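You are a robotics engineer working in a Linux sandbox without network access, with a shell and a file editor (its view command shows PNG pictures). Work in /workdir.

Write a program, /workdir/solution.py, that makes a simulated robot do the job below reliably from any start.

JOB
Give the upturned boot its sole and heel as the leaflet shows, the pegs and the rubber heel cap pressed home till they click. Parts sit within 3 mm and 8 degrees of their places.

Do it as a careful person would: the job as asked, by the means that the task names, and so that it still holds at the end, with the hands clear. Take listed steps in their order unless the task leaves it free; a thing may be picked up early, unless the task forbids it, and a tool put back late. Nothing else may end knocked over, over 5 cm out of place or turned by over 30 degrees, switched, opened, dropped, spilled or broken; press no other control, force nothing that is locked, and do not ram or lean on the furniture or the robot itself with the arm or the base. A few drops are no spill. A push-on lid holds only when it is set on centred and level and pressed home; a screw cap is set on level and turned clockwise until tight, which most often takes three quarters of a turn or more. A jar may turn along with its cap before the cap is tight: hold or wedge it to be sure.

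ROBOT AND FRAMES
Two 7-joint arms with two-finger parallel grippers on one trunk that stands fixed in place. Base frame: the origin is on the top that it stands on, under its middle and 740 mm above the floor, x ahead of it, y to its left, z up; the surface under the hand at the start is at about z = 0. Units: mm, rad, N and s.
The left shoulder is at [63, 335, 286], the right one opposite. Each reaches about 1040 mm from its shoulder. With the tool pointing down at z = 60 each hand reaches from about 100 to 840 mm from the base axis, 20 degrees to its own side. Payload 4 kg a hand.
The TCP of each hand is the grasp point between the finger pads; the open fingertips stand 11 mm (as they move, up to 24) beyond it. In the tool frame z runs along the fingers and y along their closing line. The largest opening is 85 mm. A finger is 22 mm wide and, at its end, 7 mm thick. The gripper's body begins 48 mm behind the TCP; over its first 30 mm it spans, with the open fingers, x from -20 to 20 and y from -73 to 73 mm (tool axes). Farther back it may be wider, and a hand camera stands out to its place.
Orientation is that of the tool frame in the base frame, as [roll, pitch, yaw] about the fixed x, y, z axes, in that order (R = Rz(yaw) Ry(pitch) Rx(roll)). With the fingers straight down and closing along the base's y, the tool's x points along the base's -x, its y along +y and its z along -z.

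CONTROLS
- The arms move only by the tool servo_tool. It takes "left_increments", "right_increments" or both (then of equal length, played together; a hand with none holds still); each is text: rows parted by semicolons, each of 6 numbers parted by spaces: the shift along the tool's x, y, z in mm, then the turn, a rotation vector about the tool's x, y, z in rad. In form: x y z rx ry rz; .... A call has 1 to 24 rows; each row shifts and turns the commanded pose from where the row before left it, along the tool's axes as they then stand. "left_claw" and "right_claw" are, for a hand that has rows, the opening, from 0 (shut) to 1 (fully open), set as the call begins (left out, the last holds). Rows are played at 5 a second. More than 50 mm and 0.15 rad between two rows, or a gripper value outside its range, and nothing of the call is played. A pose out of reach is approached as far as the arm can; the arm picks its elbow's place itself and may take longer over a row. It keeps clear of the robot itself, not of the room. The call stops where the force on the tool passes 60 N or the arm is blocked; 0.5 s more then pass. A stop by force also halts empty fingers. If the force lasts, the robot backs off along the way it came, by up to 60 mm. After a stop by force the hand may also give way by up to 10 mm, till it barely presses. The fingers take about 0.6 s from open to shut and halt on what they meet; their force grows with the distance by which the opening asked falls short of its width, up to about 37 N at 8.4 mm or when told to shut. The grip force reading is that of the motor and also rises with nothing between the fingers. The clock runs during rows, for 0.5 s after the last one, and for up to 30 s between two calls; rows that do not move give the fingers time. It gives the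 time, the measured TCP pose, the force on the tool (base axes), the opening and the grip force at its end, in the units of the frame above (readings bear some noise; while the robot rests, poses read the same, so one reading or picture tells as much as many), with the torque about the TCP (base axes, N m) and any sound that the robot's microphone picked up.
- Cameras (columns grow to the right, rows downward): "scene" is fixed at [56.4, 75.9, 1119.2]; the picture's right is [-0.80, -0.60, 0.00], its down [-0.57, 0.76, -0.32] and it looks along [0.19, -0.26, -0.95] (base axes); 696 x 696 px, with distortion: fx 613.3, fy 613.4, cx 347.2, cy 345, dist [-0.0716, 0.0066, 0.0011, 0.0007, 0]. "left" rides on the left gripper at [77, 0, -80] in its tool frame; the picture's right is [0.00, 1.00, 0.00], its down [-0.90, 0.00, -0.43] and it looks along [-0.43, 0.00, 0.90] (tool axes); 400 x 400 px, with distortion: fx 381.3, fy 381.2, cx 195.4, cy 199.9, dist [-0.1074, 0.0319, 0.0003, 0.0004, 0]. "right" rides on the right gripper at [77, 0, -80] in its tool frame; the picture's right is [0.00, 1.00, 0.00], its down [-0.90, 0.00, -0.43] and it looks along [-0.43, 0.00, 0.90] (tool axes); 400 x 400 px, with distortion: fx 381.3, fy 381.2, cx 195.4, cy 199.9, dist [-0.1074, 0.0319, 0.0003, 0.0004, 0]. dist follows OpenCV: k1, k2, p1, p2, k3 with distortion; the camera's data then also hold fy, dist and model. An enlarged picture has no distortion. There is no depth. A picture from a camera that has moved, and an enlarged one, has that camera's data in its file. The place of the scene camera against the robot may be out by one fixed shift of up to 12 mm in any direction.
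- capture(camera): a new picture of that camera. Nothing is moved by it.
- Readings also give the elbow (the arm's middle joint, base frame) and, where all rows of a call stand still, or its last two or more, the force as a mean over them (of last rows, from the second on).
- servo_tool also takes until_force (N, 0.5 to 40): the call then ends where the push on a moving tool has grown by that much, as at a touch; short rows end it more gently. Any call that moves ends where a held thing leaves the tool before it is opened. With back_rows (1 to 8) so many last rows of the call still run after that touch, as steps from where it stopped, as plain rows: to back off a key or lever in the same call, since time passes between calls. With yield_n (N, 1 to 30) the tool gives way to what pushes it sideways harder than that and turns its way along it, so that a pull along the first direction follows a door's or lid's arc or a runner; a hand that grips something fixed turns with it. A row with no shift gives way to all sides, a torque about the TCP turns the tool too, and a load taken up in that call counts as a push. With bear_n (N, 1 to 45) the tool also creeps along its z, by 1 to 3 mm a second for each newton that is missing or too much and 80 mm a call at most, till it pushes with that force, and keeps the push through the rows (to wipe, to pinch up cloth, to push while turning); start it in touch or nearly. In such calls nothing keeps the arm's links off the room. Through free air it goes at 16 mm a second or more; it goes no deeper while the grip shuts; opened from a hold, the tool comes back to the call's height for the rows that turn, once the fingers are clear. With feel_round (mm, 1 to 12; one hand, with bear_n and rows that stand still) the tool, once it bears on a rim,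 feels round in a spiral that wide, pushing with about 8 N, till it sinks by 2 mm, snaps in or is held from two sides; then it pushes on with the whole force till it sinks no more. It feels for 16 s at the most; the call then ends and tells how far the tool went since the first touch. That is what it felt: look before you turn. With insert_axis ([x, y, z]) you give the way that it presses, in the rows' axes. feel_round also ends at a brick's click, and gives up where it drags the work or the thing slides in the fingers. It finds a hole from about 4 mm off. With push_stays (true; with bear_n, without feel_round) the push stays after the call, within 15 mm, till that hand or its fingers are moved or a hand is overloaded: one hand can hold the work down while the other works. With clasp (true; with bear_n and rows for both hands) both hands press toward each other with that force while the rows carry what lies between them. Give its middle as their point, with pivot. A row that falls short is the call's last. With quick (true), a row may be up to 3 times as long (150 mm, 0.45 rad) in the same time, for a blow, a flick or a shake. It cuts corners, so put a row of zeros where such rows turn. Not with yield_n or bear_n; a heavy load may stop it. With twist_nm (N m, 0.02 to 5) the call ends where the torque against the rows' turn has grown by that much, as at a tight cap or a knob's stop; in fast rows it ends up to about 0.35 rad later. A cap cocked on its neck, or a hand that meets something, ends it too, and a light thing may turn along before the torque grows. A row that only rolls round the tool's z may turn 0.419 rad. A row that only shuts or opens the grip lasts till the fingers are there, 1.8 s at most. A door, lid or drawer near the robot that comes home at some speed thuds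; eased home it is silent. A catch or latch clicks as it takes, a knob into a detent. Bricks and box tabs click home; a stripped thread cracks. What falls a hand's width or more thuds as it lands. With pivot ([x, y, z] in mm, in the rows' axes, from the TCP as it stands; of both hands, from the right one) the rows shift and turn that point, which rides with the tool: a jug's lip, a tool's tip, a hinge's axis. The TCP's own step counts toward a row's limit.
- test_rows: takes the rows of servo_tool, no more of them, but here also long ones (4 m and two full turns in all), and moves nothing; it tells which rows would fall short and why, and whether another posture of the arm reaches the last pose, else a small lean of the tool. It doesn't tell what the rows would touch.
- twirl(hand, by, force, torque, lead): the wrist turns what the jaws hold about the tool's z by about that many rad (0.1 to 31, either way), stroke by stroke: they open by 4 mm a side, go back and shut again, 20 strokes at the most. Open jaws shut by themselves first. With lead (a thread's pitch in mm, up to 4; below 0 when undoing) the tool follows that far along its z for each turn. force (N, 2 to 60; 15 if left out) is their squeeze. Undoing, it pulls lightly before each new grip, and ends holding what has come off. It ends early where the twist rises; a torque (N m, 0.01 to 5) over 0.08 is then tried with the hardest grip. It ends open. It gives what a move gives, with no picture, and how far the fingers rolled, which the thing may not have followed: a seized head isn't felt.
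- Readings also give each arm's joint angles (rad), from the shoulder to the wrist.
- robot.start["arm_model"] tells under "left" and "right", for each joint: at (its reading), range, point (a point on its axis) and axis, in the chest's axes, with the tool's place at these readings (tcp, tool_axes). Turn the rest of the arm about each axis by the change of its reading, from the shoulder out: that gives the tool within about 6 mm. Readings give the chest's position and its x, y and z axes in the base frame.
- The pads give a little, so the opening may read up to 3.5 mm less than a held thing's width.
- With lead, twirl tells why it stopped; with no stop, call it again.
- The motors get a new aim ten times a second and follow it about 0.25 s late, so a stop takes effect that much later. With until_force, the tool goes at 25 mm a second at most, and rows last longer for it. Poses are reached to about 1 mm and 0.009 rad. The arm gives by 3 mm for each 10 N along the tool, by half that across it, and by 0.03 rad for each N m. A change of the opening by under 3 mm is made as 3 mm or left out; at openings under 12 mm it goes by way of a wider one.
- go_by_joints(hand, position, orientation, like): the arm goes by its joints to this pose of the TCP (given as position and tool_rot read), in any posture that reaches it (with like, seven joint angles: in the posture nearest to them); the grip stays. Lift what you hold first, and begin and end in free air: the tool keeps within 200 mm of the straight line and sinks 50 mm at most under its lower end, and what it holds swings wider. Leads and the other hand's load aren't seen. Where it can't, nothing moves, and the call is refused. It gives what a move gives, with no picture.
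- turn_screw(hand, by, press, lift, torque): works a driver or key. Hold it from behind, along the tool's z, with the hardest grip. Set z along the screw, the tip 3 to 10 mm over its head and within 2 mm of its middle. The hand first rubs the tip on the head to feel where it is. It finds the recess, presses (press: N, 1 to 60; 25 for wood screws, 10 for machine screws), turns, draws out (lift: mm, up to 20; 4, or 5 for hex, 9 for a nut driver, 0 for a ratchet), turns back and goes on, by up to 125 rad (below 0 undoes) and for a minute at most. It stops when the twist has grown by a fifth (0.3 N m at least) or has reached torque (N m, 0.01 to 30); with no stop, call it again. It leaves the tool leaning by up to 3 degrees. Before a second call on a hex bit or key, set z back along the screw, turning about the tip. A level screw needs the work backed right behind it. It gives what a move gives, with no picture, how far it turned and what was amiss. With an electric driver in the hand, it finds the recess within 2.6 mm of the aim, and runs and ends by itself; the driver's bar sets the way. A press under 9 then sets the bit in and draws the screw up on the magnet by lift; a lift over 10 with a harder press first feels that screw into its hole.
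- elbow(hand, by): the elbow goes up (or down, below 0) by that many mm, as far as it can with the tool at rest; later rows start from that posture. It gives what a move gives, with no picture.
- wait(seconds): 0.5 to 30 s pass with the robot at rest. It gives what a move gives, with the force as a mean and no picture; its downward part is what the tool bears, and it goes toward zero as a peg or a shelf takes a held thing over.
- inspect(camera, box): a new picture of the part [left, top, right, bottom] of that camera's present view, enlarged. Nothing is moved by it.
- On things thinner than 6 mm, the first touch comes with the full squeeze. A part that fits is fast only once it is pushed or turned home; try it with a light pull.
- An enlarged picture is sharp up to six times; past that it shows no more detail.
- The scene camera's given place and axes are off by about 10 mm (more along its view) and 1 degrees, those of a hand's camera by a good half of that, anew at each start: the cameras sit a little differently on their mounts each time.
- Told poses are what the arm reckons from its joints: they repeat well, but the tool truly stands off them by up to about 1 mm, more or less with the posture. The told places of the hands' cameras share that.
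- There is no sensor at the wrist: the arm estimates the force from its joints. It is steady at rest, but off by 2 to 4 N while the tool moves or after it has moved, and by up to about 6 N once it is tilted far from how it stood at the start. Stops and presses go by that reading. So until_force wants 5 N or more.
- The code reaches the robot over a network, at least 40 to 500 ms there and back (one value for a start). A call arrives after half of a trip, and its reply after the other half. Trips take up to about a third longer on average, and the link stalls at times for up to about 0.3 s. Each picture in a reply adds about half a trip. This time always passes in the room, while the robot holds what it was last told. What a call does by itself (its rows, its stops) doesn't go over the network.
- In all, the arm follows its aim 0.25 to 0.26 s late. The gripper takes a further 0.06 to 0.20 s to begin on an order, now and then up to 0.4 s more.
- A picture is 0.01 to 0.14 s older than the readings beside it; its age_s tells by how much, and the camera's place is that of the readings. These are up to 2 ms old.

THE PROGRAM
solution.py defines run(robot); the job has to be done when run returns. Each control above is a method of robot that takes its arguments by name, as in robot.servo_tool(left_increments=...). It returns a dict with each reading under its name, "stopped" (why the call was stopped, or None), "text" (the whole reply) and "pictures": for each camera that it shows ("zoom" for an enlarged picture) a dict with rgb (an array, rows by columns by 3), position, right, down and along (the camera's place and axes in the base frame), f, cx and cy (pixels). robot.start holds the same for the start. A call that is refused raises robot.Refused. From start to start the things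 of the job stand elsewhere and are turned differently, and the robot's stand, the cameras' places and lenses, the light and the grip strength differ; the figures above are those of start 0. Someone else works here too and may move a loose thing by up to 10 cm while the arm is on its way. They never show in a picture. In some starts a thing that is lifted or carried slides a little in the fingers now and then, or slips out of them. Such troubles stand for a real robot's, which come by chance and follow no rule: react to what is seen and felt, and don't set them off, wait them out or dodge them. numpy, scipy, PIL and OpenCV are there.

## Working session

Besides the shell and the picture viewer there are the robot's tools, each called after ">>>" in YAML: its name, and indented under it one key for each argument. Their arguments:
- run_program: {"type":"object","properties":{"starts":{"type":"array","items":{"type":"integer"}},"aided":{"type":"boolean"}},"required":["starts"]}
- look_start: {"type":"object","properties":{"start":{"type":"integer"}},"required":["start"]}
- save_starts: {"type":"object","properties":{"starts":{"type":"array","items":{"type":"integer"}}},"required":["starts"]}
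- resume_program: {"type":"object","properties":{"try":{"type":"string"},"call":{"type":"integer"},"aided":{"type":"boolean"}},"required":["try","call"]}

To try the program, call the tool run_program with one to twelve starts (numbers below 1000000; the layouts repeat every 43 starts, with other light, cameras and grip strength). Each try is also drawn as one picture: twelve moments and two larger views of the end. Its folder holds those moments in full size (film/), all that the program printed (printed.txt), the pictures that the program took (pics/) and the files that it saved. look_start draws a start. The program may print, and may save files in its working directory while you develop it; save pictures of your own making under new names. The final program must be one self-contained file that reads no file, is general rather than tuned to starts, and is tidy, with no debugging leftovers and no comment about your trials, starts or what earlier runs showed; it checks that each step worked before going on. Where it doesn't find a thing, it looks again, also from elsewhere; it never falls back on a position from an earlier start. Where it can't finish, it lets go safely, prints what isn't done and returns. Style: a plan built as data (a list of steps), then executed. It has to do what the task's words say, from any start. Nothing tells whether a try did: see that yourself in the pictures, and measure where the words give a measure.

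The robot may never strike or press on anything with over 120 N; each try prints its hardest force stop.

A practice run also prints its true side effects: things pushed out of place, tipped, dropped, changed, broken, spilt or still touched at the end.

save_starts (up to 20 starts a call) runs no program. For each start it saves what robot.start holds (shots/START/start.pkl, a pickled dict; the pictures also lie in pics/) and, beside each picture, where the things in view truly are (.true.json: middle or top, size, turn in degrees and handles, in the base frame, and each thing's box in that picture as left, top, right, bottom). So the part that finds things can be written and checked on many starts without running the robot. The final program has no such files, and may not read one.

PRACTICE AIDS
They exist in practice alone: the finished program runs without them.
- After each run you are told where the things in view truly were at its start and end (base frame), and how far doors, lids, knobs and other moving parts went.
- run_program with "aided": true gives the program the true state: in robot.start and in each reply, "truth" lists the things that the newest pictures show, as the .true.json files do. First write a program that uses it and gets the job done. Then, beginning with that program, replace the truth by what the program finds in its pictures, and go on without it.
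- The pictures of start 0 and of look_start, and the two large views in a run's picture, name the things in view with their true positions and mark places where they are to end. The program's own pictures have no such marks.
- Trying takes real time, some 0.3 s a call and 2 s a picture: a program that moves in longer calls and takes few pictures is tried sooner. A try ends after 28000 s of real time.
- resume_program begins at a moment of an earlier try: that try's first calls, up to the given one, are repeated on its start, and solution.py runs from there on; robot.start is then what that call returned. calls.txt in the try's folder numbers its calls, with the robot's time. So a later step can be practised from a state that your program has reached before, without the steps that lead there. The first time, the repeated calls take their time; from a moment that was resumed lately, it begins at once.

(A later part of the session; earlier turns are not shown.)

```bash
cd /workdir; sed -n 420,660p dev/p7*.py; cat dev/p8*.py
```

```text
    def lay(self, seat, height=0.3):
        """Lets the part down as far as the fingers allow, or to a height over its seat."""
        arm, grasp = self.arm, inverse(self.held)
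        if (arm.aim @ self.held)[2, 3] - seat[2, 3] > self.step.entry + 10:
            arm.glide(raised(seat @ grasp, self.step.entry + 4), 6, until_force=8)
        arm.line(raised(seat @ grasp, max(release_height(self.step, grasp, self.grip.width), height)), 1.5, until_force=8)

    def feel_in(self, seat):
        """Tries the pegs in their holes, straight down and then a little to each side. Gives where the part sinks in."""
        arm, step, held = self.arm, self.step, self.held
        for offset in 1.4 * AROUND:
            place = move(*offset) @ seat
            arm.glide(raised(place @ inverse(self.held), step.entry + 3), 5, until_force=10 + 10 * any(offset))
            arm.line(raised(place @ inverse(self.held), step.entry - 7), 1.5, until_force=8)
            if not self.is_gripped() or step.shape.arched and not self.measure():
                raise Trouble("it was not seen in the hand")
            if seat[2, 3] + step.entry - (arm.tool @ self.held)[2, 3] > (1.6 if step.push else 2.4):
                return place
            if length(gap(held, self.held)[3:]) > 12 * DEGREE:
                break
        raise Trouble("the pegs did not find the holes")

    def thread(self, seat):
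        """Slides the part down the pegs.

        A squashed sole's holes do not fit them: it is let go just over them, spreads, sinks, and is then squared up.
        """
        if not self.is_squashed():
            return self.lay(self.feel_in(seat))
        self.lay(seat, self.step.entry + 0.8)
        self.arm.open(FULL_OPENING)
        self.lay(seat)
        self.arm.open(self.grip.width - 2)
        self.step, self.tried = self.step._replace(grips=sole_grips), []

    def push(self, tool, overshoot, give, step, **options):
        """Aims some way under a pose of the tool, and against the swerve of an arm that gives by so much."""
        inward = unit((self.arm.linkage.shoulder - tool[:3, 3])[:2])
        return self.arm.line(move(*SWERVE * give * inward, -overshoot) @ tool, step, **options)

    def ease_off(self, tool):
        self.arm.line(raised(tool, self.arm.tool[2, 3] - tool[2, 3]), 2, rest=2)

    def bear_down(self, tool, force):
        """Aims ever further under a pose of the tool till the part clicks. Gives the heights over it that were felt."""
        arm, heights = self.arm, []
        for overshoot in np.arange(1, GIVE * force, 2.4):
            give = max(heights[-1] + overshoot, 0) if heights else 0
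            if arm.clicked or self.push(tool, overshoot, give, 1.2, until_force=20)["stopped"]:
                break
            heights.append(arm.tool[2, 3] - tool[2, 3])
        return heights

    def plant(self, seat):
        """Drives a peg in with a brisk stroke, which a grip bears better than a slow one."""
        arm, tool = self.arm, self.feel_in(seat) @ inverse(self.held)
        for overshoot in (9, 13):
            if not arm.clicked:
                self.push(tool, overshoot, overshoot, 30, rest=1, quick=True)
        self.ease_off(tool)
        if not arm.clicked and abs(self.held[2, 2]) < 0.9:
            self.misses = MOST_MISSES
            arm.glide(raised(tool, 25), 3)
            raise Trouble("it turned in the fingers and did not click")

    def cap(self, seat):
        """Pushes the cap onto the pegs as hard as the grip bears; the fingertips do the rest once it is let go."""
        tool = self.feel_in(seat) @ inverse(self.held)
        heights = self.bear_down(tool, 17)[:4]
        self.ease_off(tool)
        if not self.arm.clicked and heights and heights[-1] > max(heights[0] - 0.7, 2.5):
            raise Trouble("it did not go onto the pegs")

    def lean(self):
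        """How far the top of a peg that stands loose in its hole is from its place, or None where the hole is empty."""
        arm = self.bench.view(apply(self.bench.room.boot @ self.step.seat, PEG.middle), 150)
        if arm is None:
            return None
        self.arm, seat = arm, self.bench.boots[arm.name] @ self.step.seat
        picture, mouth = arm.look(corners(PEG, seat, 14)), seat @ move(z=PEG_DEPTH)
        if open_hole(picture, mouth):
            return None
        leans = [mouth @ pose(turn(LOOSE_LEAN * way)) @ move(z=-LOOSE_DEPTH) for way in [np.zeros(3), *COMPASS]]
        fits = [fit(PEG, [picture], frame, doubt(0.3, 0.3, 0.5, 0.06, 0.06, 0.01), 4, lambda points: points[..., 2] > PEG_DEPTH)
                for frame in leans + [seat]]
        best = max(fits, key=lambda found: found.support - found.misfit)
        return (apply(best.pose, PEG_LENGTH * UP) - apply(seat, PEG_LENGTH * UP)) * (best.support > 0.6)

    def point_at(self, height):
        """Takes the shut fingertips to over the seat. Gives the tool's pose in which they are at a height over it."""
        arm, step = self.arm, self.step
        site = self.bench.boots[arm.name] @ step.seat @ move(*step.shape.middle[:2], height)
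        tools = [site @ downward(heading(arm.aim) - heading(site) + yaw * DEGREE) @ move(z=-fingertip(0))
                 for yaw in (0, 45, -45, 90, -90, 135, -135, 180)]
        tool = next((tool for tool in tools if effort(arm, tool, 0, raised(tool, HOVER)) < np.inf), tools[0])
        arm.travel(raised(tool, HOVER))
        arm.clicked = False
        arm.glide(raised(tool, step.entry + 6), 8, opening=0, rest=3)
        return tool

    def settle(self):
        """Rubs a part that has caught on the rim of its pocket downhill. Tells whether it then sits in the pocket."""
        if not self.step.rim:
            return False
        arm, tool = self.arm, self.point_at(self.step.rim + 0.3)
        arm.line(tool, 1.5, until_force=15)
        arm.line(move(*8 * self.downhill) @ tool, 1, until_force=15)
        arm.glide(raised(tool, HOVER), 8, opening=FULL_OPENING)
        return self.check(1.35)

    def press(self):
        """Pushes on the part with the shut fingertips, harder and harder till it clicks. Tells whether it is home.

        A peg that leans is first drawn upright by its top.
        """
        lean = self.lean() if self.step.shape is PEG else np.zeros(3)
        if lean is None:
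            return False
        arm, step, tool = self.arm, self.step, self.point_at(self.step.shape.top)
        if length(lean[:2]) > 2.5:
            for shift, stride in ((lean + 5 * UP, 5), (lean - 2 * UP, 1.2), ((lean[2] - 1.5) * UP, 1.2)):
                arm.line(move(*shift) @ tool, stride)
        heights = self.bear_down(tool, step.push)
        arm.line(raised(tool, HOVER), 8)
        return arm.clicked or step.shape is PEG and len(heights) > 4 and np.abs(heights).max() < 1.3

    def check(self, leniency=1.0):
        """Tells by a picture whether the part sits where it belongs. A sole may still be turned in its play."""
        shape, seat = self.step.shape, self.bench.boots[self.arm.name] @ self.step.seat
        spread = doubt(1, 1, 0.7 if shape is SHANK else 4, 0.03, 0.03, 0.04)
        found = fit(shape, [self.arm.look(corners(shape, seat, 8))], seat, spread, 3)
        miss = gap(seat @ move(*shape.middle), found.pose @ move(*shape.middle))
        self.downhill = seat[:3, :3] @ unit(np.cross(miss[3:], UP) + 1e-9)
        return (found.support > 0.7 and length(miss[:2]) < (4.5 if shape.arched else 2.3) and -4 < miss[2] < 2.2
                and length(miss[3:]) < leniency * (2.4 if shape is SHANK else 4) * DEGREE)

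    def square_up(self):
        """Closes the fingers on the foreparts of both soles, which centres them. Tells whether they lie flush."""
        bench, step = self.bench, self.step
        self.recover()
        arms = sorted(bench.arms.values(), key=lambda arm: arm is not bench.active)
        choices = [(abs(grip.pitch) / 8, grip) for grip in step.grips(step.shape, None)]
        for arm, (_, grip) in product(arms, sorted(choices, key=first)):
            tool = bench.boots[arm.name] @ step.seat @ grip.tool
            if effort(arm, tool, grip.width + PLAY, raised(tool, HOVER)) < np.inf:
                self.arm, self.grip = arm, grip
                bench.make_way(arm, tool[:3, 3])
                arm.travel(raised(tool, HOVER))
                arm.glide(tool, 5, opening=FULL_OPENING, until_force=8)
                arm.open(grip.width - 2)
                flush = arm.width < grip.width + 1.5
                self.let_go(raised(tool, HOVER))
                return flush
        raise Trouble("no hand can reach them")

    def let_go(self, retreat):
        arm = self.arm
        arm.open(max(arm.width, self.grip.width) + PLAY)
        self.held, arm.load = None, NO_BALLS
        arm.glide(retreat)

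    def resting_places(self):
        """The tool's poses for leaving the held part on bare table, the best first: as it was taken or, if it is upside
        down, on its edge and leaning so that it tips over."""
        arm, room, side = self.arm, self.bench.room, self.found.side
        spots = SPOTS[(room.free_space(SPOTS) > 20) & (room.distance(SPOTS + 30 * UP) > 40)]
        pitches = [(self.grip.pitch, 20 * (side < 0))]
        for pitch in range(-90, 0, 10) if side < 0 else ():
            lean = -(downward(0, pitch * DEGREE) @ self.held)[2, 2]
            pitches += [(pitch, 14 - 12 * lean)] * int(lean > 0.25)
        choices = []
        for (pitch, cost), yaw in product(pitches, np.arange(-6, 6) * np.pi / 6):
            tool = downward(heading(arm.aim) + yaw, pitch * DEGREE)
            balls = placed(tool, np.vstack([hand_balls(self.grip.width + PLAY)[PAD_BALLS:], arm.load]))
            bottoms, part = balls[:, 2] - balls[:, 3], slice(-len(arm.load), None)
            height = max(-bottoms[part].min() - 2, 2.5 - bottoms[:part.start].min(), -pad_corners(tool, arm.width)[:, 2].min())
            normal = (tool @ self.held)[:3, 2] * np.sign((tool @ self.held)[2, 2])
            fallen = balls[part, :3] - np.outer(bottoms[part] - bottoms[part].min(), normal / (1 + normal[2]))
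            low, need = np.vstack([balls[bottoms + height < CLUTTER, :3], fallen]), 30 + 20 * (side < 0)
            space = np.minimum(room.free_space(spots[:, None] + low).min(1), need) / need
            costs = (cost + max(bottoms[part].min() + height, 0) / 6 + 0.3 * abs(yaw) - 25 * space
                     + length(spots - arm.tool[:3, 3]) / 150)
            choices += [(cost, spot_ + height * UP, tool) for cost, spot_ in zip(costs[space > 0], spots[space > 0])]
        return (move(*place) @ tool for _, place, tool in sorted(choices, key=first))

    def set_down(self):
        """Leaves the part where it can be taken well: on bare table or, if it is a peg from the block, in its slot."""
        arm, bench, (shape, _, taken, _, _) = self.arm, self.bench, self.found
        slot = taken @ inverse(self.held)
        slots = [raised(slot, max(PEG_BLOCK.top + 1 - pad_corners(slot, arm.width)[:, 2].min(), 0))]
        for tool in chain(slots * int(shape is PEG and taken[2, 2] > 0.7), self.resting_places()):
            frame = tool @ self.held
            if effort(arm, tool, self.grip.width + PLAY, raised(tool, 60)) == np.inf:
                continue
            tips_over = shape is not PEG and frame[2, 2] < 0
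            choices = [(cost, taker, grip) for cost, grip in grip_choices(self.step, self.found, frame)
                       for taker in bench.arms.values()]
            if not tips_over and best_grip(bench, self.step, frame, self.found.side, choices, limit=REGRIP) is None:
                continue
            bench.make_way(arm, tool[:3, 3])
            if arm.reach(raised(tool, 60)):
                arm.line(tool, 4, until_force=7)
                self.places, self.tried = [apply(frame, shape.middle) * [1, 1, 0] + 10 * UP], []
                return self.let_go(approach(arm.aim, 1.5 * HOVER))
        raise Trouble("there is no place to set it down")


# -------------------------------------------------------------------------------------------------------------- plan

# seat: the part's pose on the boot; twins: the turns that leave it looking the same; grips: gives the ways to take it;
# entry: how far over the seat it first meets the boot; rim: the height of what lies under the fingers; lower: how it is
# let down; push: the most force with which it is then pressed, to make it click; work: one attempt at the step.
Step = namedtuple("Step", "name shape seat twins grips entry rim lower push work", defaults=(0, Fitter.fit_part))
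HALF_TURNS = [move(), move(yaw=np.pi)]
PEG_TURNS = [move(yaw=yaw * np.pi / 12) @ end for yaw in range(24) for end in (move(), move(z=PEG_LENGTH, roll=np.pi))]


def peg_step(number):
    return Step(f"peg {number + 1}", PEG, move(*HOLES[number], -PEG_DEPTH), PEG_TURNS, peg_grips, PEG_DEPTH,
                PEG_DEPTH + 2, Fitter.plant, 22)


def layer_step(name, shape, height):
    grips = sole_grips if shape.arched else heel_grips
    return Step(name, shape, move(z=height), [move()], grips, PEG_TOP - height, 0, Fitter.thread)


PLAN = [
    peg_step(0),
    peg_step(1),
    peg_step(2),
    Step("steel shank", SHANK, move(66.5, 0, arch(66.5), pitch=-RAMP) @ move(z=-6), HALF_TURNS, shank_grips, 8, 6, Fitter.lay),
    Step("cork filler", CORK, move(118, 3.3, arch(118) - 4), HALF_TURNS, cork_grips, 4, 4, Fitter.lay),
    layer_step("leather midsole", MIDSOLE, 0),
    layer_step("rubber outsole", OUTSOLE, 4),
    layer_step("brown heel lift", BROWN_LIFT, 8.5),
    layer_step("cream heel lift", CREAM_LIFT, 12.9),
    layer_step("red heel lift", RED_LIFT, 17.3),
    layer_step("alignment of the soles", MIDSOLE, 0)._replace(grips=forepart_grips, work=Fitter.square_up),
    layer_step("rubber heel cap", CAP, 21.7)._replace(lower=Fitter.cap, push=36),
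]
ATTEMPTS = 12


def persist(name, attempt, *arguments):
    """Repeats an attempt until it tells of success."""
    for _ in range(ATTEMPTS):
        try:
            if attempt(*arguments):
                return
        except Trouble as trouble:
            print(f"{name}: {trouble}")
    raise Trouble(f"{name} did not succeed")


def prepare(bench):
    persist("the survey of the table", bench.survey)
    for arm in (bench.left, bench.right):
        try:
            persist(f"truing the {arm.name} camera", bench.true_camera, arm)
        except Trouble:
            del bench.arms[arm.name]
            bench.active = arm.other
    if not bench.arms:
        raise Trouble("neither camera could be trued on the boot")


def execute(bench, plan):
    """Carries out the steps in their order. Gives the fitter that was at work last, and the steps that are not done."""
    for number, step in enumerate(plan):
        fitter = Fitter(bench, step)
        try:
            persist(step.name, step.work, fitter)
        except Trouble:
            return fitter, plan[number:]
        if step.shape is PEG:
            bench.room.pegs.append(step.seat[:2, 3])
    return fitter, []


def run(robot):
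    bench, undone = Bench(robot), PLAN
    try:
        prepare(bench)
        fitter, undone = execute(bench, PLAN)
        fitter.recover()
        if fitter.held is not None:
            fitter.set_down()
        bench.active.line(raised(bench.active.aim, 60), until_force=10)
    except Trouble as trouble:
        print(f"Stopped: {trouble}.")
    print(f"Not done: {', '.join(step.name for step in undone)}." if undone else "The sole and the heel are fitted.")
```

```bash
cd /workdir; cat dev/p4*.py
```

```text
# -------------------------------------------------------------------------------------------------------------- room

CLUTTER = 42.0          # nothing loose on the table stands higher
LEAFLET_WIDTH, LEAFLET_DEPTH, LEAFLET_HEIGHT = 420.0, 193.0, 265.0
PAPER = Colour(0.23, 0.08, 0.7, 0.09, 0.3)


class Room:
    """The obstacles: the robot's own stand, the boot, the leaflet, and walls wherever no table top has been seen."""

    def __init__(self, shoulders):
        self.shoulders = shoulders
        self.boot = self.leaflet = self.walls = None
        self.pegs = []
        self.table = np.array([shoulder[:2] + offset for shoulder in shoulders for offset in ([90, 90], [0, 110])] * 9)
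        self.paper_edge = np.empty((0, 2))
        self.space = None

    def note(self, picture):
        """Takes in where a picture shows bare table, and where white paper borders on it."""
        table = np.uint8(picture.table())
        if table.mean() > 0.04:
            sparse = np.zeros(table.shape, bool)
            sparse[::5, ::5] = True
            bare = cv2.erode(table, np.ones((5, 5))) > 0
            border = (cv2.dilate(np.uint8(bare), np.ones((15, 15))) > 0) & (picture.likeness(PAPER) > 0.5)
            self.table = np.vstack([self.table, picture.ground(bare & sparse)[:, :2]])
            self.paper_edge = np.vstack([self.paper_edge, picture.ground(border)[:, :2]])
        cells = np.uint8(np.histogram2d(*self.table.T, [np.arange(-900, 901, 10)] * 2)[0] > 0)
        self.space = 10 * cv2.distanceTransform(cv2.morphologyEx(cells, cv2.MORPH_CLOSE, np.ones((3, 3))), cv2.DIST_L2, 3)
        if self.boot is not None:
            ahead = heading(self.boot) + np.pi / 2
            angles = ahead + np.arange(-20, 115, 5) * DEGREE
            normals = np.c_[np.cos(angles), np.sin(angles)]
            self.leaflet = self.find_leaflet(ahead) or self.leaflet
            offsets = np.sort(self.table @ normals.T, axis=0)[-8]
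            if self.leaflet is not None:
                frame, right, left = self.leaflet
                back = apply(frame, (LEAFLET_DEPTH - 20, (right + left) / 2, 0))
                offsets = np.maximum(offsets, normals @ back[:2])
            self.walls = normals, offsets

    def find_leaflet(self, ahead):
        """The frame of the leaflet's lower edge, which is the first long white edge behind the boot, and its ends."""
        lines = []
        for yaw in ahead + np.arange(-25, 26) * DEGREE:
            frame = move(*self.boot[:2, 3], yaw=yaw)
            depth, side = ((self.paper_edge - frame[:2, 3]) @ frame[:2, :2]).T
            cells = np.histogram2d(depth, side, [np.arange(100, 480, 4), np.arange(-700, 500, 10)])[0] > 0
            runs = (cells[1:] | cells[:-1]).sum(1)
            lines += [(104 + 4 * index, run, frame) for index, run in enumerate(runs) if run >= 13]
        if not lines:
            return None
        nearest = min(line[0] for line in lines)
        depth, _, frame = max((line for line in lines if line[0] < nearest + 110), key=lambda line: line[1])
        frame = frame @ move(x=depth)
        depth, side = ((self.paper_edge - frame[:2, 3]) @ frame[:2, :2]).T
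        first, middle, last = np.percentile(side[np.abs(depth) < 5], [3, 50, 97])
        depth, side = ((self.table - frame[:2, 3]) @ frame[:2, :2]).T
        beside = side[(depth > 25) & (depth < 70)]
        right = max(beside[beside < middle].max(initial=-np.inf), min(last - LEAFLET_WIDTH, first) - 10)
        left = min(beside[beside > middle].min(initial=np.inf), max(first + LEAFLET_WIDTH, last) + 10)
        return frame, right, left

    def free_space(self, points):
        """How far the bare table reaches round the places under some points."""
        cells = np.clip((points[..., :2] + 900) // 10, 0, len(self.space) - 1).astype(int)
        return self.space[cells[..., 0], cells[..., 1]]

    def bears(self, points, overhang):
        """Whether a loose thing can lie where these points are: on the table, a board or, with some overhang, the boot."""
        middle, lowest = points.mean(0), points[:, 2].min()
        if lowest < CLUTTER:
            table = cv2.convexHull(np.float32(self.table))
            return self.body_distance(middle[None])[0] > -10 and cv2.pointPolygonTest(table, tuple(middle[:2]), True) > -25
        over_boot = cv2.pointPolygonTest(np.float32(BOOT.outline), tuple(apply(inverse(self.boot), middle)[:2]), True)
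        return over_boot > -overhang and lowest < SEAT_HEIGHT + PEG_TOP + 12

    def boot_distance(self, points):
        if self.boot is None:
            return points[:, 2] - 200
        local = apply(inverse(self.boot), points)
        distances = [box_distance(local, (-25, -55, -150), (144, 55, -131)),
                     box_distance(local, (-17, -32, -150), (80, 32, -1)),
                     box_distance(local, (60, -34, -45), (174, 35, 4))]
        distances += [rod_distance(local, (*hole, 0), (*hole, PEG_TOP - 2)) - PEG_RADIUS for hole in self.pegs]
        return np.min(distances, axis=0)

    def leaflet_distance(self, points):
        if self.leaflet is None:
            return points[:, 2] - LEAFLET_HEIGHT - 10
        frame, right, left = self.leaflet
        x, y, z = apply(inverse(frame), points).T
        face = (z * LEAFLET_DEPTH - x * LEAFLET_HEIGHT) / np.hypot(LEAFLET_DEPTH, LEAFLET_HEIGHT)
        return np.max([face, z - LEAFLET_HEIGHT, right - y, y - left], axis=0) - 10

    def body_distance(self, points):
        """How far points are from the boot and from the robot's own stand."""
        distances = [rod_distance(points, (0, 0, 0), (0, 0, 70)) - 55,
                     box_distance(points, (-120, -42, 80), (62, 42, 135)),
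                     rod_distance(points, (0, 0, 100), (-60, 0, 1100)) - 40]
        distances += [rod_distance(points, shoulder * [1, 1, 0], shoulder) - 76 for shoulder in self.shoulders]
        return np.min(distances + [self.boot_distance(points)] * (self.boot is not None), axis=0)

    def distance(self, points):
        """How far points are from the nearest obstacle."""
        distances = [self.body_distance(points), self.boot_distance(points), self.leaflet_distance(points)]
        if self.walls is not None:
            normals, offsets = self.walls
            distances.append((offsets - points[:, :2] @ normals.T).min(1))
        return np.min(distances, axis=0)


# -------------------------------------------------------------------------------------------------------------- arms

FULL_OPENING = 85.0
CRUISE = 270.0          # height of the TCP on longer ways
Stop = namedtuple("Stop", "tool angles")


class Trouble(Exception):
    """Something did not go as meant; the step in hand has to start over."""


class Refusal(Trouble):
    """The robot did not move."""


class Linkage:
    """The joints of one arm."""

    def __init__(self, model, chest):
        self.zero, (self.low, self.high) = np.array(model["at"]), np.array(model["range"]).T
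        self.points, self.axes = np.array(model["point"]) + chest, unit(model["axis"])
        self.tool = pose(Rotation.from_matrix(np.transpose(model["tool_axes"])).as_matrix(), model["tcp"] + chest)
        self.shoulder = np.r_[self.points[0, :2], self.points[1, 2]]

    def forward(self, angles):
        """The tool's pose, and a point on and the axis of each joint."""
        rotation, shift = np.eye(3), np.zeros(3)
        points, axes = np.empty((7, 3)), np.empty((7, 3))
        for i in range(7):
            points[i], axes[i] = rotation @ self.points[i] + shift, rotation @ self.axes[i]
            rotation = turn(axes[i] * (angles[i] - self.zero[i])) @ rotation
            shift = points[i] - rotation @ self.points[i]
        return pose(rotation, shift) @ self.tool, points, axes

    def solve(self, target):
        """Joint angles that reach a pose with the elbow up and some room left in every joint, or None."""
        wrist = target[:3, 3] - 360 * target[:3, 2] - self.shoulder
        angles = np.array([np.sign(self.axes[0, 2]) * np.arctan2(wrist[1], wrist[0]), 0.6, 0, 1.7, 0, 0.84, 0])
        tool, _, axes = self.forward(angles)
        angles[6] = np.arctan2(np.cross(tool[:3, 0], target[:3, 0]) @ axes[6], tool[:3, 0] @ target[:3, 0])
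        spare = np.array([0.1, 0.1, 0.1, 0.06, 0.1, 0.08, 0.2])
        low, high, pull = self.low + spare, self.high - spare, np.array([0, 0, 1e-3, 0, 3e-4, 0, 0])
        low[3] = 0.25
        for _ in range(40):
            angles = np.clip(angles, low, high)
            tool, points, axes = self.forward(angles)
            error = np.r_[(target[:3, 3] - tool[:3, 3]) / 300, cv2.Rodrigues(target[:3, :3] @ tool[:3, :3].T)[0][:, 0]]
            slopes = np.c_[np.cross(axes, tool[:3, 3] - points) / 300, axes].T
            stiffness, drive = slopes.T @ slopes + np.diag(pull + 2e-4), slopes.T @ error - pull * angles
            step = np.linalg.solve(stiffness, drive)
            free = ~((angles <= low) & (step < 0) | (angles >= high) & (step > 0))
            step[:] = 0
            step[free] = np.linalg.solve(stiffness[np.ix_(free, free)], drive[free])
            if np.abs(step).max() < 1e-3:
                break
            angles = angles + step * min(1, 0.4 / np.abs(step).max())
        return np.clip(angles, low, high) if length(error) < 0.006 else None


def hand_balls(width):
    """Balls (x, y, z, radius) that fill a hand at an opening: the ends of its pads, its fingers, then its body."""
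    half, tip = width / 2, fingertip(width)
    balls = [(x, side * (half + 4), tip - 4, 4) for x in (-7, 0, 7) for side in (1, -1)]
    for side in (1, -1):
        balls += [(x, side * (half + 7), tip - back, 7) for x in (-5, 5) for back in (13, 24)]
        balls += [(0, side * (half + 13), tip - 40, 17), (0, side * (32 + half / 2), -62, 21)]
    balls += [(0, 0, -72, 26), (0, 0, -112, 42), (0, 0, -160, 44), (0, 0, -210, 45), (0, 0, -260, 48)]
    balls += [(83, 0, -95, 24), (52, 0, -110, 20), (58, 25, -153, 27), (58, -25, -153, 27), (-42, 0, -97, 27)]
    return np.array(balls, float)


PAD_BALLS, FINGER_BALLS = 6, 18
NO_BALLS = np.empty((0, 4))


def placed(frame, balls):
    return np.c_[apply(frame, balls[:, :3]), balls[:, 3]]


class Arm:
    """One arm with its hand and camera."""

    def __init__(self, robot, name):
        self.robot, self.name, self.lens = robot, name, Lens()
        self.linkage = Linkage(robot.start["arm_model"][name], np.array(robot.start["chest position"]))
        self.room = self.other = None
        self.read(robot.start)
        self.aim = self.tool
        self.clicked = False            # whether something was heard to snap in, and not to pop out again
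        self.load = NO_BALLS            # balls that fill what the hand carries
        self.barred = []                # joint angles that the arm has failed to reach
        self.chance = np.random.default_rng(0)
        self.first_view = Picture(robot.start["pictures"][name], self.lens, self.tool, self.width)
        self.told_mount = inverse(self.tool) @ self.first_view.told        # it differs a little from picture to picture

    def read(self, reply):
        def reading(key):
            return np.array(reply[f"{self.name}_{key}"])

        self.tool = pose(Rotation.from_euler("xyz", reading("tool_rot")).as_matrix(), reading("position"))
        self.angles, self.width, self.grip_force = reading("joint angles"), float(reading("width")), reading("grip_force")

    @property
    def mount(self):
        return self.told_mount @ self.lens.error

    def balls(self, angles, width, tool=None, loaded=True):
        """Balls that fill the hand, its load and the arm."""
        reckoned, joints, _ = self.linkage.forward(angles)
        links = np.vstack([np.linspace(joints[1], joints[3], 8)[3:], np.linspace(joints[3], joints[5], 7)[1:],
                           [(2 * joints[5] + joints[6]) / 3]])
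        hand = placed(reckoned if tool is None else tool, np.vstack([hand_balls(width), self.load[:len(self.load) * loaded]]))
        return np.vstack([hand, np.c_[links, np.full(len(links), 56)]])

    def gaps(self, balls, floor=CLUTTER, alone=False):
        """The gaps between each ball and the room, a level floor and, unless alone, the other arm."""
        gaps = [self.room.distance(balls[:, :3]), balls[:, 2] - floor]
        if not alone:
            other = self.other.balls(self.other.angles, self.other.width)
            gaps.append((length(balls[:, None, :3] - other[:, :3]) - other[:, 3] - 20).min(1))
        return gaps - balls[:, 3]

    def solve(self, target):
        angles = self.linkage.solve(target)
        return None if angles is None or any(np.abs(angles - other).max() < 0.15 for other in self.barred) else angles

    def posture(self, target, margin=12):
        """Joint angles for a pose in free air, or None."""
        angles = self.solve(target)
        width = self.width if len(self.load) else FULL_OPENING
        return angles if angles is not None and self.gaps(self.balls(angles, width)).min() > margin else None

    def way_clear(self, start, end, least):
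        """Whether the arm keeps some gaps while its joints go straight from one posture to another."""
        postures = np.linspace(start, end, int(np.abs(end - start)[:6].sum() / 0.06 + abs(end - start)[6] / 0.2) + 3)
        way = np.array([self.linkage.forward(angles)[0][:3, 3] for angles in postures])
        if rod_distance(way, way[0], way[-1] + 1e-3).max() > 180 or way[:, 2].min() < min(way[[0, -1], 2]) - 40:
            return False
        return abs(end[0] - start[0]) < 1.7 and all(np.all(self.gaps(self.balls(angles, self.width)) > least)
                                                    for offset in (2, 0, 1, 3) for angles in postures[offset::4])

    def route(self, target):
        """Stops by which the arm gets to a target without touching anything, or None.

        Ways grow from both ends, first straight up and then at random, until two of them can be joined.
        """
        ends = Stop(self.aim, self.angles), Stop(target, self.solve(target))
        if ends[1].angles is None:
            return None
        least = np.minimum(np.minimum(*[self.gaps(self.balls(end.angles, self.width)) for end in ends]) - 3, 10)
        if self.way_clear(self.angles, ends[1].angles, least):
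            return ends[1:]
        trees, chance = [[[end]] for end in ends], self.chance
        for trial in range(160):
            own, others = trees[trial % 2], trees[1 - trial % 2]
            way = own[chance.integers(len(own)) * (trial > 5)]
            if trial < 6:
                tool = raised(way[-1].tool, max(CRUISE + 80 * (trial // 2 - 1) - way[-1].tool[2, 3], 30))
            else:
                tool = way[-1].tool @ nudge(gap(way[-1].tool, others[0][0].tool) * chance.uniform(-0.1, 0.4))
                tool = move(*chance.normal(20 * UP, 60)) @ tool @ move(yaw=chance.normal(0, 0.5))
            stop = Stop(tool, self.solve(tool))
            if stop.angles is not None and self.way_clear(way[-1].angles, stop.angles, least):
                own.append(way + [stop])
                for other in sorted(others, key=lambda other: (len(other) > 1) * length(other[-1].angles - stop.angles))[:3]:
                    if self.way_clear(stop.angles, other[-1].angles, least):
                        return (own[-1] + other[::-1])[::1 - 2 * (trial % 2)][1:]
        return None

    def call(self, control, **arguments):
        try:
            reply = getattr(self.robot, control)(**arguments)
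        except self.robot.Refused as refusal:
            raise Refusal(f"the {self.name} arm refused a move: {refusal}") from None
        self.read(reply)
        heard = str(reply.get("heard"))
        self.clicked = "snap" in heard or self.clicked and "pop" not in heard
        return reply

    def swing(self, stop):
        """Goes to a stop by the joints. Tells whether the robot agreed to."""
        try:
            reply = self.call("go_by_joints", hand=self.name, position=stop.tool[:3, 3].tolist(),
                              orientation=roll_pitch_yaw(stop.tool).tolist(), like=stop.angles.tolist())
        except Refusal:
            return False
        self.aim = self.tool if reply["stopped"] else stop.tool
        if reply["stopped"]:
            raise Trouble(f"the {self.name} arm was stopped on its way: {reply['stopped']}")
        return True

    def reach(self, target):
        """Goes to a pose round the obstacles. Tells whether a way was found.

        A swing that is refused is made in short ones, or else in straight moves.
        """
        route = self.route(target)
        for stop in route or ():
            if not self.swing(stop):
                self.barred.append(stop.angles)
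                postures = np.linspace(self.angles, stop.angles, int(np.abs(stop.angles - self.angles).max() / 0.4) + 2)
                for hop in [Stop(self.linkage.forward(angles)[0], angles) for angles in postures[1:-1]] + [stop]:
                    if not self.swing(hop):
                        self.glide(hop.tool)
                    if np.abs(self.angles - hop.angles).max() > 0.4:
                        raise Trouble(f"the {self.name} arm took another posture than was planned")
                self.barred.pop()
        return route is not None

    def travel(self, target):
        if not any(self.reach(target) for _ in range(5)):
            raise Trouble(f"the {self.name} arm has no free way")

    def line(self, target, step=15.0, rest=0, opening=None, **options):
        """Moves the tool straight to a pose, then rests for some rows. Gives the reply."""
        start, way = self.aim, gap(self.aim, target)
        count = int(np.ceil(max(min(length(way[:3]) / step, 24 - rest), length(way[3:]) / 0.1) - 1e-6))
        poses = [start @ nudge(way * i / count) for i in range(count)] + [target] * (1 + max(rest, count == 0))
        rows = [" ".join(f"{value:.5f}" for value in gap(*pair)) for pair in zip(poses, poses[1:])]
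        options[f"{self.name}_increments"] = ";".join(rows)
        if opening is not None:
            options[f"{self.name}_claw"] = min(opening / FULL_OPENING, 1.0)
        reply = self.call("servo_tool", **options)
        self.aim = self.tool if reply["stopped"] else target
        if "now lies on" in str(reply["stopped"]) and count:
            self.aim = start @ nudge(way * (gap(start, self.tool)[:3] @ way[:3]) / (way[:3] @ way[:3]))
        return reply

    def glide(self, target, step=15.0, **options):
        """A straight move that must meet nothing. Where it ends off its target, the rest is made up once."""
        for tolerance in (2, 5):
            reply = self.line(target, step, **options)
            if reply["stopped"]:
                raise Trouble(f"the {self.name} hand was stopped on its way: {reply['stopped']}")
            if length(gap(self.tool, target)[:3]) < tolerance:
                return
            self.aim = self.tool
        self.barred.append(self.angles)
        raise Trouble(f"the {self.name} hand did not get where it was sent")

    def open(self, width):
        return self.line(self.aim, opening=width, rest=4)

    def look(self, points=None):
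        """A picture by the hand's camera: the whole view, or enlarged round some points."""
        data = None
        if points is not None:
            edge, local = len(self.first_view.rgb), apply(inverse(self.tool @ self.mount), points)
            pixels = np.clip(local[:, :2] / np.maximum(local[:, 2:], 1) * self.first_view.focal + self.first_view.centre, 0, edge)
            side = int(max(np.ptp(pixels, axis=0).max() + 16, edge / 6))
            if side < 0.85 * edge:
                corner = np.clip((pixels.min(0) + pixels.max(0) - side) / 2, 0, edge - side).astype(int)
                data = self.robot.inspect(camera=self.name, box=np.r_[corner, corner + side].tolist())["pictures"]["zoom"]
        data = data or self.robot.capture(camera=self.name)["pictures"][self.name]
        self.told_mount = inverse(self.tool) @ camera_pose(data)
        screens = self.other.balls(self.other.angles, self.other.width), self.room.body_distance
        return Picture(data, self.lens, self.tool, self.width, *screens)

    def viewpoint(self, point, distance, yaw, pitch):
        """The tool's pose from which the camera looks at a point."""
        rotation = downward(yaw, pitch)[:3, :3]
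        return pose(rotation, point - rotation @ apply(self.mount, distance * UP))

    def sees(self, tool, point):
        eye = (tool @ self.mount)[:3, 3]
        return self.room.distance(np.linspace(point, eye, 20)[3:]).min() > -5

    def view(self, point, distance, pitches=(20, 0, 40, -20, 55), unlike=UP):
        """Takes the camera to the handiest place from which it has a point in view, and not along a given line of
        sight. Tells whether there is one."""
        choices = []
        for (rank, pitch), yaw in product(enumerate(pitches), heading(self.aim) + np.arange(12) * np.pi / 6):
            tool = self.viewpoint(point, distance, yaw, pitch * DEGREE)
            new = (tool @ self.mount)[:3, 2] @ unlike < np.cos(28 * DEGREE)
            angles = self.posture(tool) if new and self.sees(tool, point) else None
            if angles is not None:
                choices.append((np.abs(angles - self.angles).max() + 0.3 * abs(angles[6]) + 1.5 * rank, tool))
        for _, tool in sorted(choices, key=first)[:6]:
            if self.reach(tool):
                if self.width < FULL_OPENING - 5:
                    self.open(FULL_OPENING)
                return True
        return False
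```

```bash
cd /workdir; cat /tmp/t2.py; cat dev/x_debug.py; cat dev/sl.sh dev/lg.sh; ls | head -30; ls tries | tail -20
```

```text
exec(open('/tmp/t1.py').read().split("for yaw,")[0])
print(idle.linkage.low.round(2),idle.linkage.high.round(2))
for (reach,height,pitch) in ((200,420,0),(170,300,-10),(250,760,45),(250,850,70),(300,900,80),(200,950,90),(150,500,0),(120,400,-20)):
  out=[]
  for yaw in np.arange(-120, 181, 30):
    tool = move(*idle.linkage.shoulder[:2], height, yaw=yaw * DEGREE) @ move(reach) @ downward(0, pitch * DEGREE)
    angles = idle.solve(tool)
    if angles is not None:
        g=idle.gaps(idle.balls(angles,85)); last=angles
        out.append('%d:g%.0f/d%.0f'%(yaw,g.min(),distance(angles)))
  print((reach,height,pitch),last.round(1) if out else '',*out)


# ---- development harness
import warnings as _w; _w.simplefilter('ignore')
import pickle as _pk, time as _time, traceback as _tb, builtins as _bi
np.set_printoptions(linewidth=200, suppress=True, precision=2)
_log=open('log.txt','w'); _state={'t':0,'calls':0}; _sum=[]
def log(*a): _bi.print(*a,file=_log); _log.flush()
_msgs={}
def print(*a):
    log('>>>',*a); m=' '.join(map(str,a)).replace('fitting the ','').replace('was stopped on its way: stopped','stop').replace('the held thing left the tool','LEFT').replace(' (right hand)','').replace(' (left hand)','')
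    if 'returned False' not in m: _msgs.setdefault(m[:64] if 'File' not in m else m[-300:],[]).append(int(_state['t']))
def show(T): return '(%.2f %.2f %.2f | %.2f %.2f %.2f)'%(*T[:3,3],*np.degrees(Rotation.from_matrix(T[:3,:3]).as_euler('xyz')))
_NAME={id(v):k for k,v in list(globals().items()) if isinstance(v,(Plate,Peg))}
_pics=[]; _fits=[]; _rooms=[]
_pinit=Picture.__init__
def _init(self,data,lens,tool=None,width=None,*a,**k):
    _pinit(self,data,lens,tool,width,*a,**k); self.n=len(_pics)
    _pics.append(dict(data=data,tool=tool,width=width,error=lens.error.copy(),hue=lens.table_hue.copy()))
Picture.__init__=_init
_fit=fit
def fit(shape,picture,guess,guess_doubt,*a,**k):
    f=_fit(shape,picture,guess,guess_doubt,*a,**k)
    _fits.append((_NAME.get(id(shape)),[p.n for p in picture],guess,guess_doubt,tuple(f),[p.lens.error.copy() for p in picture],a[0] if a else 4))
    g=gap(guess@move(*shape.middle),f.pose@move(*shape.middle))
    log('   fit%d %s p%s %s sup %.2f moved %s'%(len(_fits)-1,_NAME.get(id(shape)),[p.n for p in picture],show(f.pose),f.support,g*[1,1,1,57.3,57.3,57.3]))
    return f
_call=Arm.call
def _c(self,control,**a):
    try: r=_call(self,control,**a)
    except Refusal as e:
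        print('refused'); log('  REFUSED',e,show(self.tool),self.angles,{k:np.round(v,2) for k,v in a.items() if k in ('position','orientation','like')}); raise
    self._last=(control,a,r); _state['t']=r['t']; _state['calls']+=1; return r
Arm.call=_c
def _wrap(name):
    f=getattr(Arm,name)
    def g(self,target,*a,**k):
        try: return f(self,target,*a,**k)
        finally:
            if hasattr(self,'_last'):
                c,aa,r=self._last; e=gap(target,self.tool)
                extra=' '.join(l for l in r['text'].split('\n') if not l.startswith(('left_','right_','left joints','right joints','chest','t:','stopped')))
                log('  %s %s t%.0f #%d %s err %s w%.1f/%.0f F%s %s %s %s'%(self.name[0],name,r['t'],_state['calls']+len(_pics)-2,target[:3,3].round(1),e*[1,1,1,57.3,57.3,57.3],self.width,r[self.name+'_grip_force'],np.round(r[self.name+'_ft_force']),{a:(round(float(b),1) if np.isscalar(b) else '') for a,b in k.items() if a!='rest'} or '',(r['stopped'] or '')[:150],extra))
    setattr(Arm,name,g)
_wrap('line'); _wrap('reach')
_route=Arm.route
def _ro(self,target):
    t=_time.time(); r=_route(self,target)
    if r is None or len(r)>3 or _time.time()-t>2: log('   route',self.name,r and len(r),'cpu %.1f'%(_time.time()-t))
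    if r is None: _pk.dump((dict(vars(self.room)),{a.name:(a.aim,a.angles,a.width,a.load) for a in (self,self.other)},self.name,target),open('noroute%d.pkl'%min(len(_rooms),3),'wb')); _rooms.append(0)
    return r
Arm.route=_ro
def _dumpstate(b,name):
    st=dict(call=_state['calls']+len(_pics)-2+_state.get('offset',0),room=dict(vars(b.room)),boots=b.boots,active=b.active.name,unseen=b.unseen,
        overviews=[(_pics[p.n]['data'],'left' if p.lens is b.left.lens else 'right',p.tool,p.width,p.clear.astype(np.float16)) for p in b.overviews],
        arms={n:dict(aim=a.aim,barred=a.barred,lens=dict(vars(a.lens))) for n,a in b.arms.items()})
    _states[name]=st; return st['call']
_states={}
_finit=Fitter.__init__
def _fi(self,bench,step):
    log('STEP',step.name,'call',_dumpstate(bench,step.name)); _finit(self,bench,step)
Fitter.__init__=_fi
def _fa(_f):
    def g(self):
        r=_f(self)
        if not r: print(self.step.name+': attempt returned False')
        return r
    return g
PLAN=[s._replace(work=_fa(s.work)) for s in PLAN]
_fin=Fitter.feel_in
def _fe(self,seat):
    p=_fin(self,seat); d=(p-seat)[:2,3]; log('  depth %.1f'%(seat[2,3]+self.step.entry-(self.arm.tool@self.held)[2,3]))
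    if length(d)>0: print(self.step.name+': probe %s'%d.round(1))
    return p
Fitter.feel_in=_fe
_cg=Fitter.choose_grip
def _cgw(self):
    t=_time.time(); out=_cg(self); out and log('  grip',out[0].name,show(out[1].tool),'pitch',out[1].pitch,'cost %.1f'%out[1].cost,'side',self.found.side,'cpu %.1f'%(_time.time()-t)); return out
Fitter.choose_grip=_cgw
for _n in ('set_down','press','drag_out'):
    def _w(self,_f=getattr(Fitter,_n),_n=_n):
        print(self.step.name+': '+_n); return _f(self)
    setattr(Fitter,_n,_w)
_se=Fitter.settle
def _sew(self):
    r=_se(self)
    if self.step.rim: print(self.step.name+': settle %s'%r)
    return r
Fitter.settle=_sew
class _Proxy:
    def __init__(s,robot,start): s._r=robot; s.start=start
    def __getattr__(s,k): return getattr(s._r,k)
def restore(robot,run,name):
    states,start=_pk.load(open(f'/workdir/runs/{run}/states.pkl','rb')); st=states[name]
    b=Bench(_Proxy(robot,start)); vars(b.room).update(st['room']); b.boots=st['boots']; b.active=b.arms[st['active']]; b.unseen=st['unseen']
    for n,a in b.arms.items():
        if n+'_position' in robot.start: a.read(robot.start)
        a.aim=st['arms'][n]['aim']; a.barred=st['arms'][n]['barred']; vars(a.lens).update(st['arms'][n]['lens'])
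    for data,n,tool,width,clear in st['overviews']:
        p=Picture(data,b.arms[n].lens,tool,width); p.clear=np.float32(clear); b.overviews.append(p)
    for a in b.arms.values(): a.call('wait',seconds=0.5)
    _state['start']=start
    return b,PLAN[[s.name for s in PLAN].index(name):]
def auto(robot,*runs):
    best=[]
    for run in runs:
        states,start=_pk.load(open(f'/workdir/runs/{run}/states.pkl','rb'))
        for name,st in states.items():
            best.append((sum(length(np.array(robot.start[n+'_position'])-st['arms'][n]['aim'][:3,3]) for n in ('left','right') if n+'_position' in robot.start),run,name))
    d,run,name=min(best); _bi.print(run,name,round(d,1))
    return restore(robot,run,name)
ATTEMPTS=10
_run=globals().get('experiment',run)
def run(robot):
    t=_time.time()
    try: _run(robot)
    except Exception: print(_tb.format_exc()[-700:])
    _pk.dump((_pics,_fits),open('debug.pkl','wb')); _pk.dump((_states,_state.get('start',dict(robot.start))),open('states.pkl','wb')); _bi.print(' | '.join('%s @%d%s'%(m,ts[0],'x%d'%len(ts) if len(ts)>1 else '') for m,ts in _msgs.items()))
#!/bin/sh
# short log: sl.sh RUN from to
cut -c1-200 /workdir/runs/$1/log.txt | sed -E "s/ +/ /g; s/err \[[^]]*\]//; s/\{'until_force': ([0-9]+).0\}/u\1/; s/\{'opening': ([0-9.]+)\}/o\1/; s/stopped in row [0-9]+ \([a-z ]+\): the/STOP/" | grep -vE " o85| route " | awk '/ fit/{n++; if(n>3){last=$0; next}} !/ fit/{if(n>3)print "  ..." last; n=0} {print}' | cut -c1-125 | sed -n "${2:-1},${3:-80}p"
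#!/bin/sh
# lg.sh RUN_startN 'step regex' [max lines]
awk -v p="$2" '/^STEP/{on=($0~p)} on' /workdir/runs/$1/log.txt | sed -e 's/stopped in row/row/; s/(right hand)//; s/(left hand)//; s/; the commanded pose.*line, as[a-z ]*//; s/; the commanded pose is now the measured one//; s/the force on the tool changed by as much as was asked/FORCE/; s/  */ /g; s/{.until_force.: \([0-9]*\).0}/u\1/' | cut -c1-${4:-210} | head -${3:-60}
__pycache__
build.sh
dev
log.txt
pics
runs
shots
solution.py
start0
tmp_montage.pyls: cannot access 'tries': No such file or directory
```

```bash
cd /workdir; cat dev/p6*.py
```

```text
# ----------------------------------------------------------------------------------------------------- finding parts

# shape is the part as it shows; side is 1 where it lies right way up and -1 where it lies upside down.
Sighting = namedtuple("Sighting", "shape side pose doubt pictures")
PEDESTAL = 17.0         # height at which the small parts are laid out
TILTS = [(0, 0), (0, 0.3), (0, -0.3), (0.3, 0), (-0.3, 0)]


def corners(shape, frame, margin):
    """The corners of a box round a posed shape."""
    points = shape.edges(shape.middle + [300, 0, 100])[0]
    return apply(frame, list(product(*zip(points.min(0) - margin, points.max(0) + margin))))


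def tilted(shape, frame, **angles):
    return frame @ move(*shape.middle, **angles) @ move(*-shape.middle)


def guesses(shape, level):
    """Poses, with their doubts, in which a plate may lie where its colour was seen."""
    if shape is PEG_BLOCK:
        yield level, doubt(5, 5, 0.3, 0.005, 0.005, 0.1)
    elif shape.arched:
        for pitch, yaw in product((0, -0.3, 0.3), (0, np.pi)):
            yield tilted(shape, level, yaw=yaw, pitch=pitch), doubt(10, 10, 15, 0.25, 0.25, 0.1)
    else:
        yield level, doubt(5, 5, 10, 0.01, 0.01, 0.1)
        for roll, pitch in TILTS:
            yield tilted(shape, level, roll=roll, pitch=pitch), doubt(5, 5, 10, 0.2, 0.2, 0.2)


def readings(shape, picture, point, radius):
    """The ways in which a loose part may lie near a point, by the colours in a picture."""
    if shape is PEG:
        for (outline, placing), spread in zip(PEG_OUTLINES, (doubt(8, 4, 4, 0.1, 0.05, 0.01), doubt(4, 4, 5, 0.01, 0.01, 0.01))):
            for hint in spot(outline, picture, point[2] + outline.top - 10, point, radius):
                yield from [Sighting(PEG, 1, hint.pose @ placing, spread, [])] * (hint.score > 0.3)
    else:
        for side in (1, -1) if shape.arched else (1,):
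            model = shape if side > 0 else shape.reshaped(1, side)
            for hint in spot(model, picture, point[2], point, radius, count=2):
                if hint.score > 0.3:
                    yield from (Sighting(model, side, *guess, []) for guess in guesses(model, hint.pose))


def recognise(room, shape, picture, point, radius):
    """The reading of a picture that its edges bear out best, or None. The likelier readings come first."""
    best, support = None, 0.7
    for reading in readings(shape, picture, point, radius):
        found = fit(reading.shape, [picture], reading.pose, reading.doubt, 3 + shape.size / 30)
        overhang = shape.size / 2 if len(shape.holes) else 3
        if found.support > support and room.bears(apply(found.pose, reading.shape.inner), overhang):
            best, support = reading._replace(pose=found.pose), found.support + (0.03 if shape.arched else 0.12)
        if support > 0.93:
            break
    return best


def examine(bench, arm, shape, point):
    """Looks for a loose part near a point, and measures it in an enlarged picture. Gives the sighting or None."""
    rough = recognise(bench.room, shape, bench.take_in(arm.look()), point, 90 if shape.arched or point[2] > 100 else 50)
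    if rough is None:
        return None
    picture = arm.look(corners(rough.shape, rough.pose, 10))
    spread = rough.doubt + doubt(0, 0, 0, 0.02, 0.02, 0)
    found = fit(rough.shape, [picture], rough.pose, spread, 3)
    ray = picture.camera[:3, 3] - apply(found.pose, rough.shape.middle)
    sunk = max(2 - apply(found.pose, rough.shape.inner)[:, 2].min(), 0)
    frame = move(*sunk * ray / ray[2]) @ found.pose
    return rough._replace(pose=frame, doubt=spread, pictures=[picture]) if found.support > 0.6 else None


def second_look(arm, found):
    """A small part that has tumbled may lie at any height and slope, which takes a view from another side to tell."""
    shape, _, frame, spread, pictures = found
    middle = apply(frame, shape.middle)
    ray = unit(middle - pictures[0].camera[:3, 3])
    if shape.arched or not arm.view(middle, 190, unlike=ray):
        return found
    pictures, spread = pictures + [arm.look(corners(shape, frame, 22))], spread + doubt(0, 0, 0, 0.2, 0.2, 0)
    support = 0.6
    for (roll, pitch), depth in product(TILTS, (0, 8, -8)):
        both = fit(shape, pictures, move(*depth * ray) @ tilted(shape, frame, roll=roll, pitch=pitch), spread, 4)
        if both.support > support:
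            found, support = found._replace(pose=both.pose, doubt=spread, pictures=pictures), both.support + 0.04
        if support > 0.97:
            break
    return found


def with_side(found):
    """The sighting of a small plate that has tumbled, with the side that it shows: the shank's back has no rib, the
    cap's has holes, and a lift's outline is not quite the same on both sides."""
    shape, _, frame, spread, pictures = found
    if shape is SHANK:
        over = relief(pictures[0], frame @ move(z=2.5), 15, 4.3) < 0.02
    elif shape is CAP:
        over = relief(pictures[0], frame @ move(HOLES[0][0], 0, CAP.top), 1.5, 18) > 0.07
    elif shape in (BROWN_LIFT, CREAM_LIFT, RED_LIFT):
        right, wrong = (fit(model, pictures, frame, spread, 2).misfit for model in (shape, shape.reshaped(1, -1)))
        over = wrong < 0.85 * right
    else:
        over = False
    return found._replace(shape=shape.reshaped(1, -1), side=-1) if over else found


def leads(bench, shape, places):
    """Points where a plate may lie: the given ones, then what pictures hint at, with new pictures as they run out."""
    height = PEDESTAL + shape.thickness if 40 < shape.size < 100 else max(shape.top, 12)
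    read, faint = [], []
    yield from places
    while True:
        unread = [picture for picture in bench.overviews if picture not in read]
        if unread:
            read.append(unread[-1])
            hints = [hint for hint in spot(shape, unread[-1], height) if hint.score > 0.3]
            faint = sorted(faint + [hint for hint in hints if hint.score <= 0.6], key=lambda hint: hint.score)[-5:]
            yield from (apply(hint.pose, shape.middle) for hint in hints if hint.score > 0.6)
        elif faint:
            yield apply(faint.pop().pose, shape.middle)
        elif not bench.explore(places[0] if places else bench.room.boot[:3, 3]):
            return


def search(bench, shape, points):
    """Looks closely at one point after another until a loose part is found. Gives its sighting or None."""
    for point in points:
        new = all(shape is not sought or length(point - other) > 45 for sought, other in bench.searched)
        if new and bench.room.distance(point[None])[0] > -25:
            arm = bench.view(point, 190 + 0.55 * shape.size)
            bench.searched.append((shape, point))
            found = arm and examine(bench, arm, shape, point)
            if found:
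                return found
    return None


def above_block(points):
    return points[..., 2] > 14


def peg_in_block(bench):
    """The sighting of a peg that stands in the block, or None."""
    block = search(bench, PEG_BLOCK, leads(bench, PEG_BLOCK, []))
    if block is None:
        return None
    picture, slots = block.pictures[-1], [block.pose @ move(x, 0, 4.0) for x in (-40, 0, 40)]
    likeness = picture.likeness(PEG.colour)
    slots = [slot for slot in slots if picture.sample(likeness, apply(slot, PEG.inner[12:])[:, None])[0].mean() > 0.25]
    slot = max(slots, key=lambda slot: length(slot[:3, 3] - bench.right.linkage.shoulder), default=None)
    return None if slot is None else Sighting(PEG, 1, slot, doubt(1, 1, 0.7, 0.015, 0.015, 0.01), [])


def locate(bench, shape, places, mistakes):
    """Finds a loose part, first at the places where it was last known to be, but not where it was mistaken twice."""
    bench.searched = [(shape, place) for place in mistakes if np.sum(length(mistakes - place) < 45) > 1]
    if shape is PEG:
        found = (search(bench, PEG, places) or peg_in_block(bench)
                 or search(bench, PEG, leads(bench, PEG_OUTLINES[0][0], places)))
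    else:
        found = search(bench, shape, leads(bench, shape, places))
    if found is None:
        mistakes.clear()
        bench.unseen = TABLE_GRID
        raise Trouble("it was not found")
    return found
```

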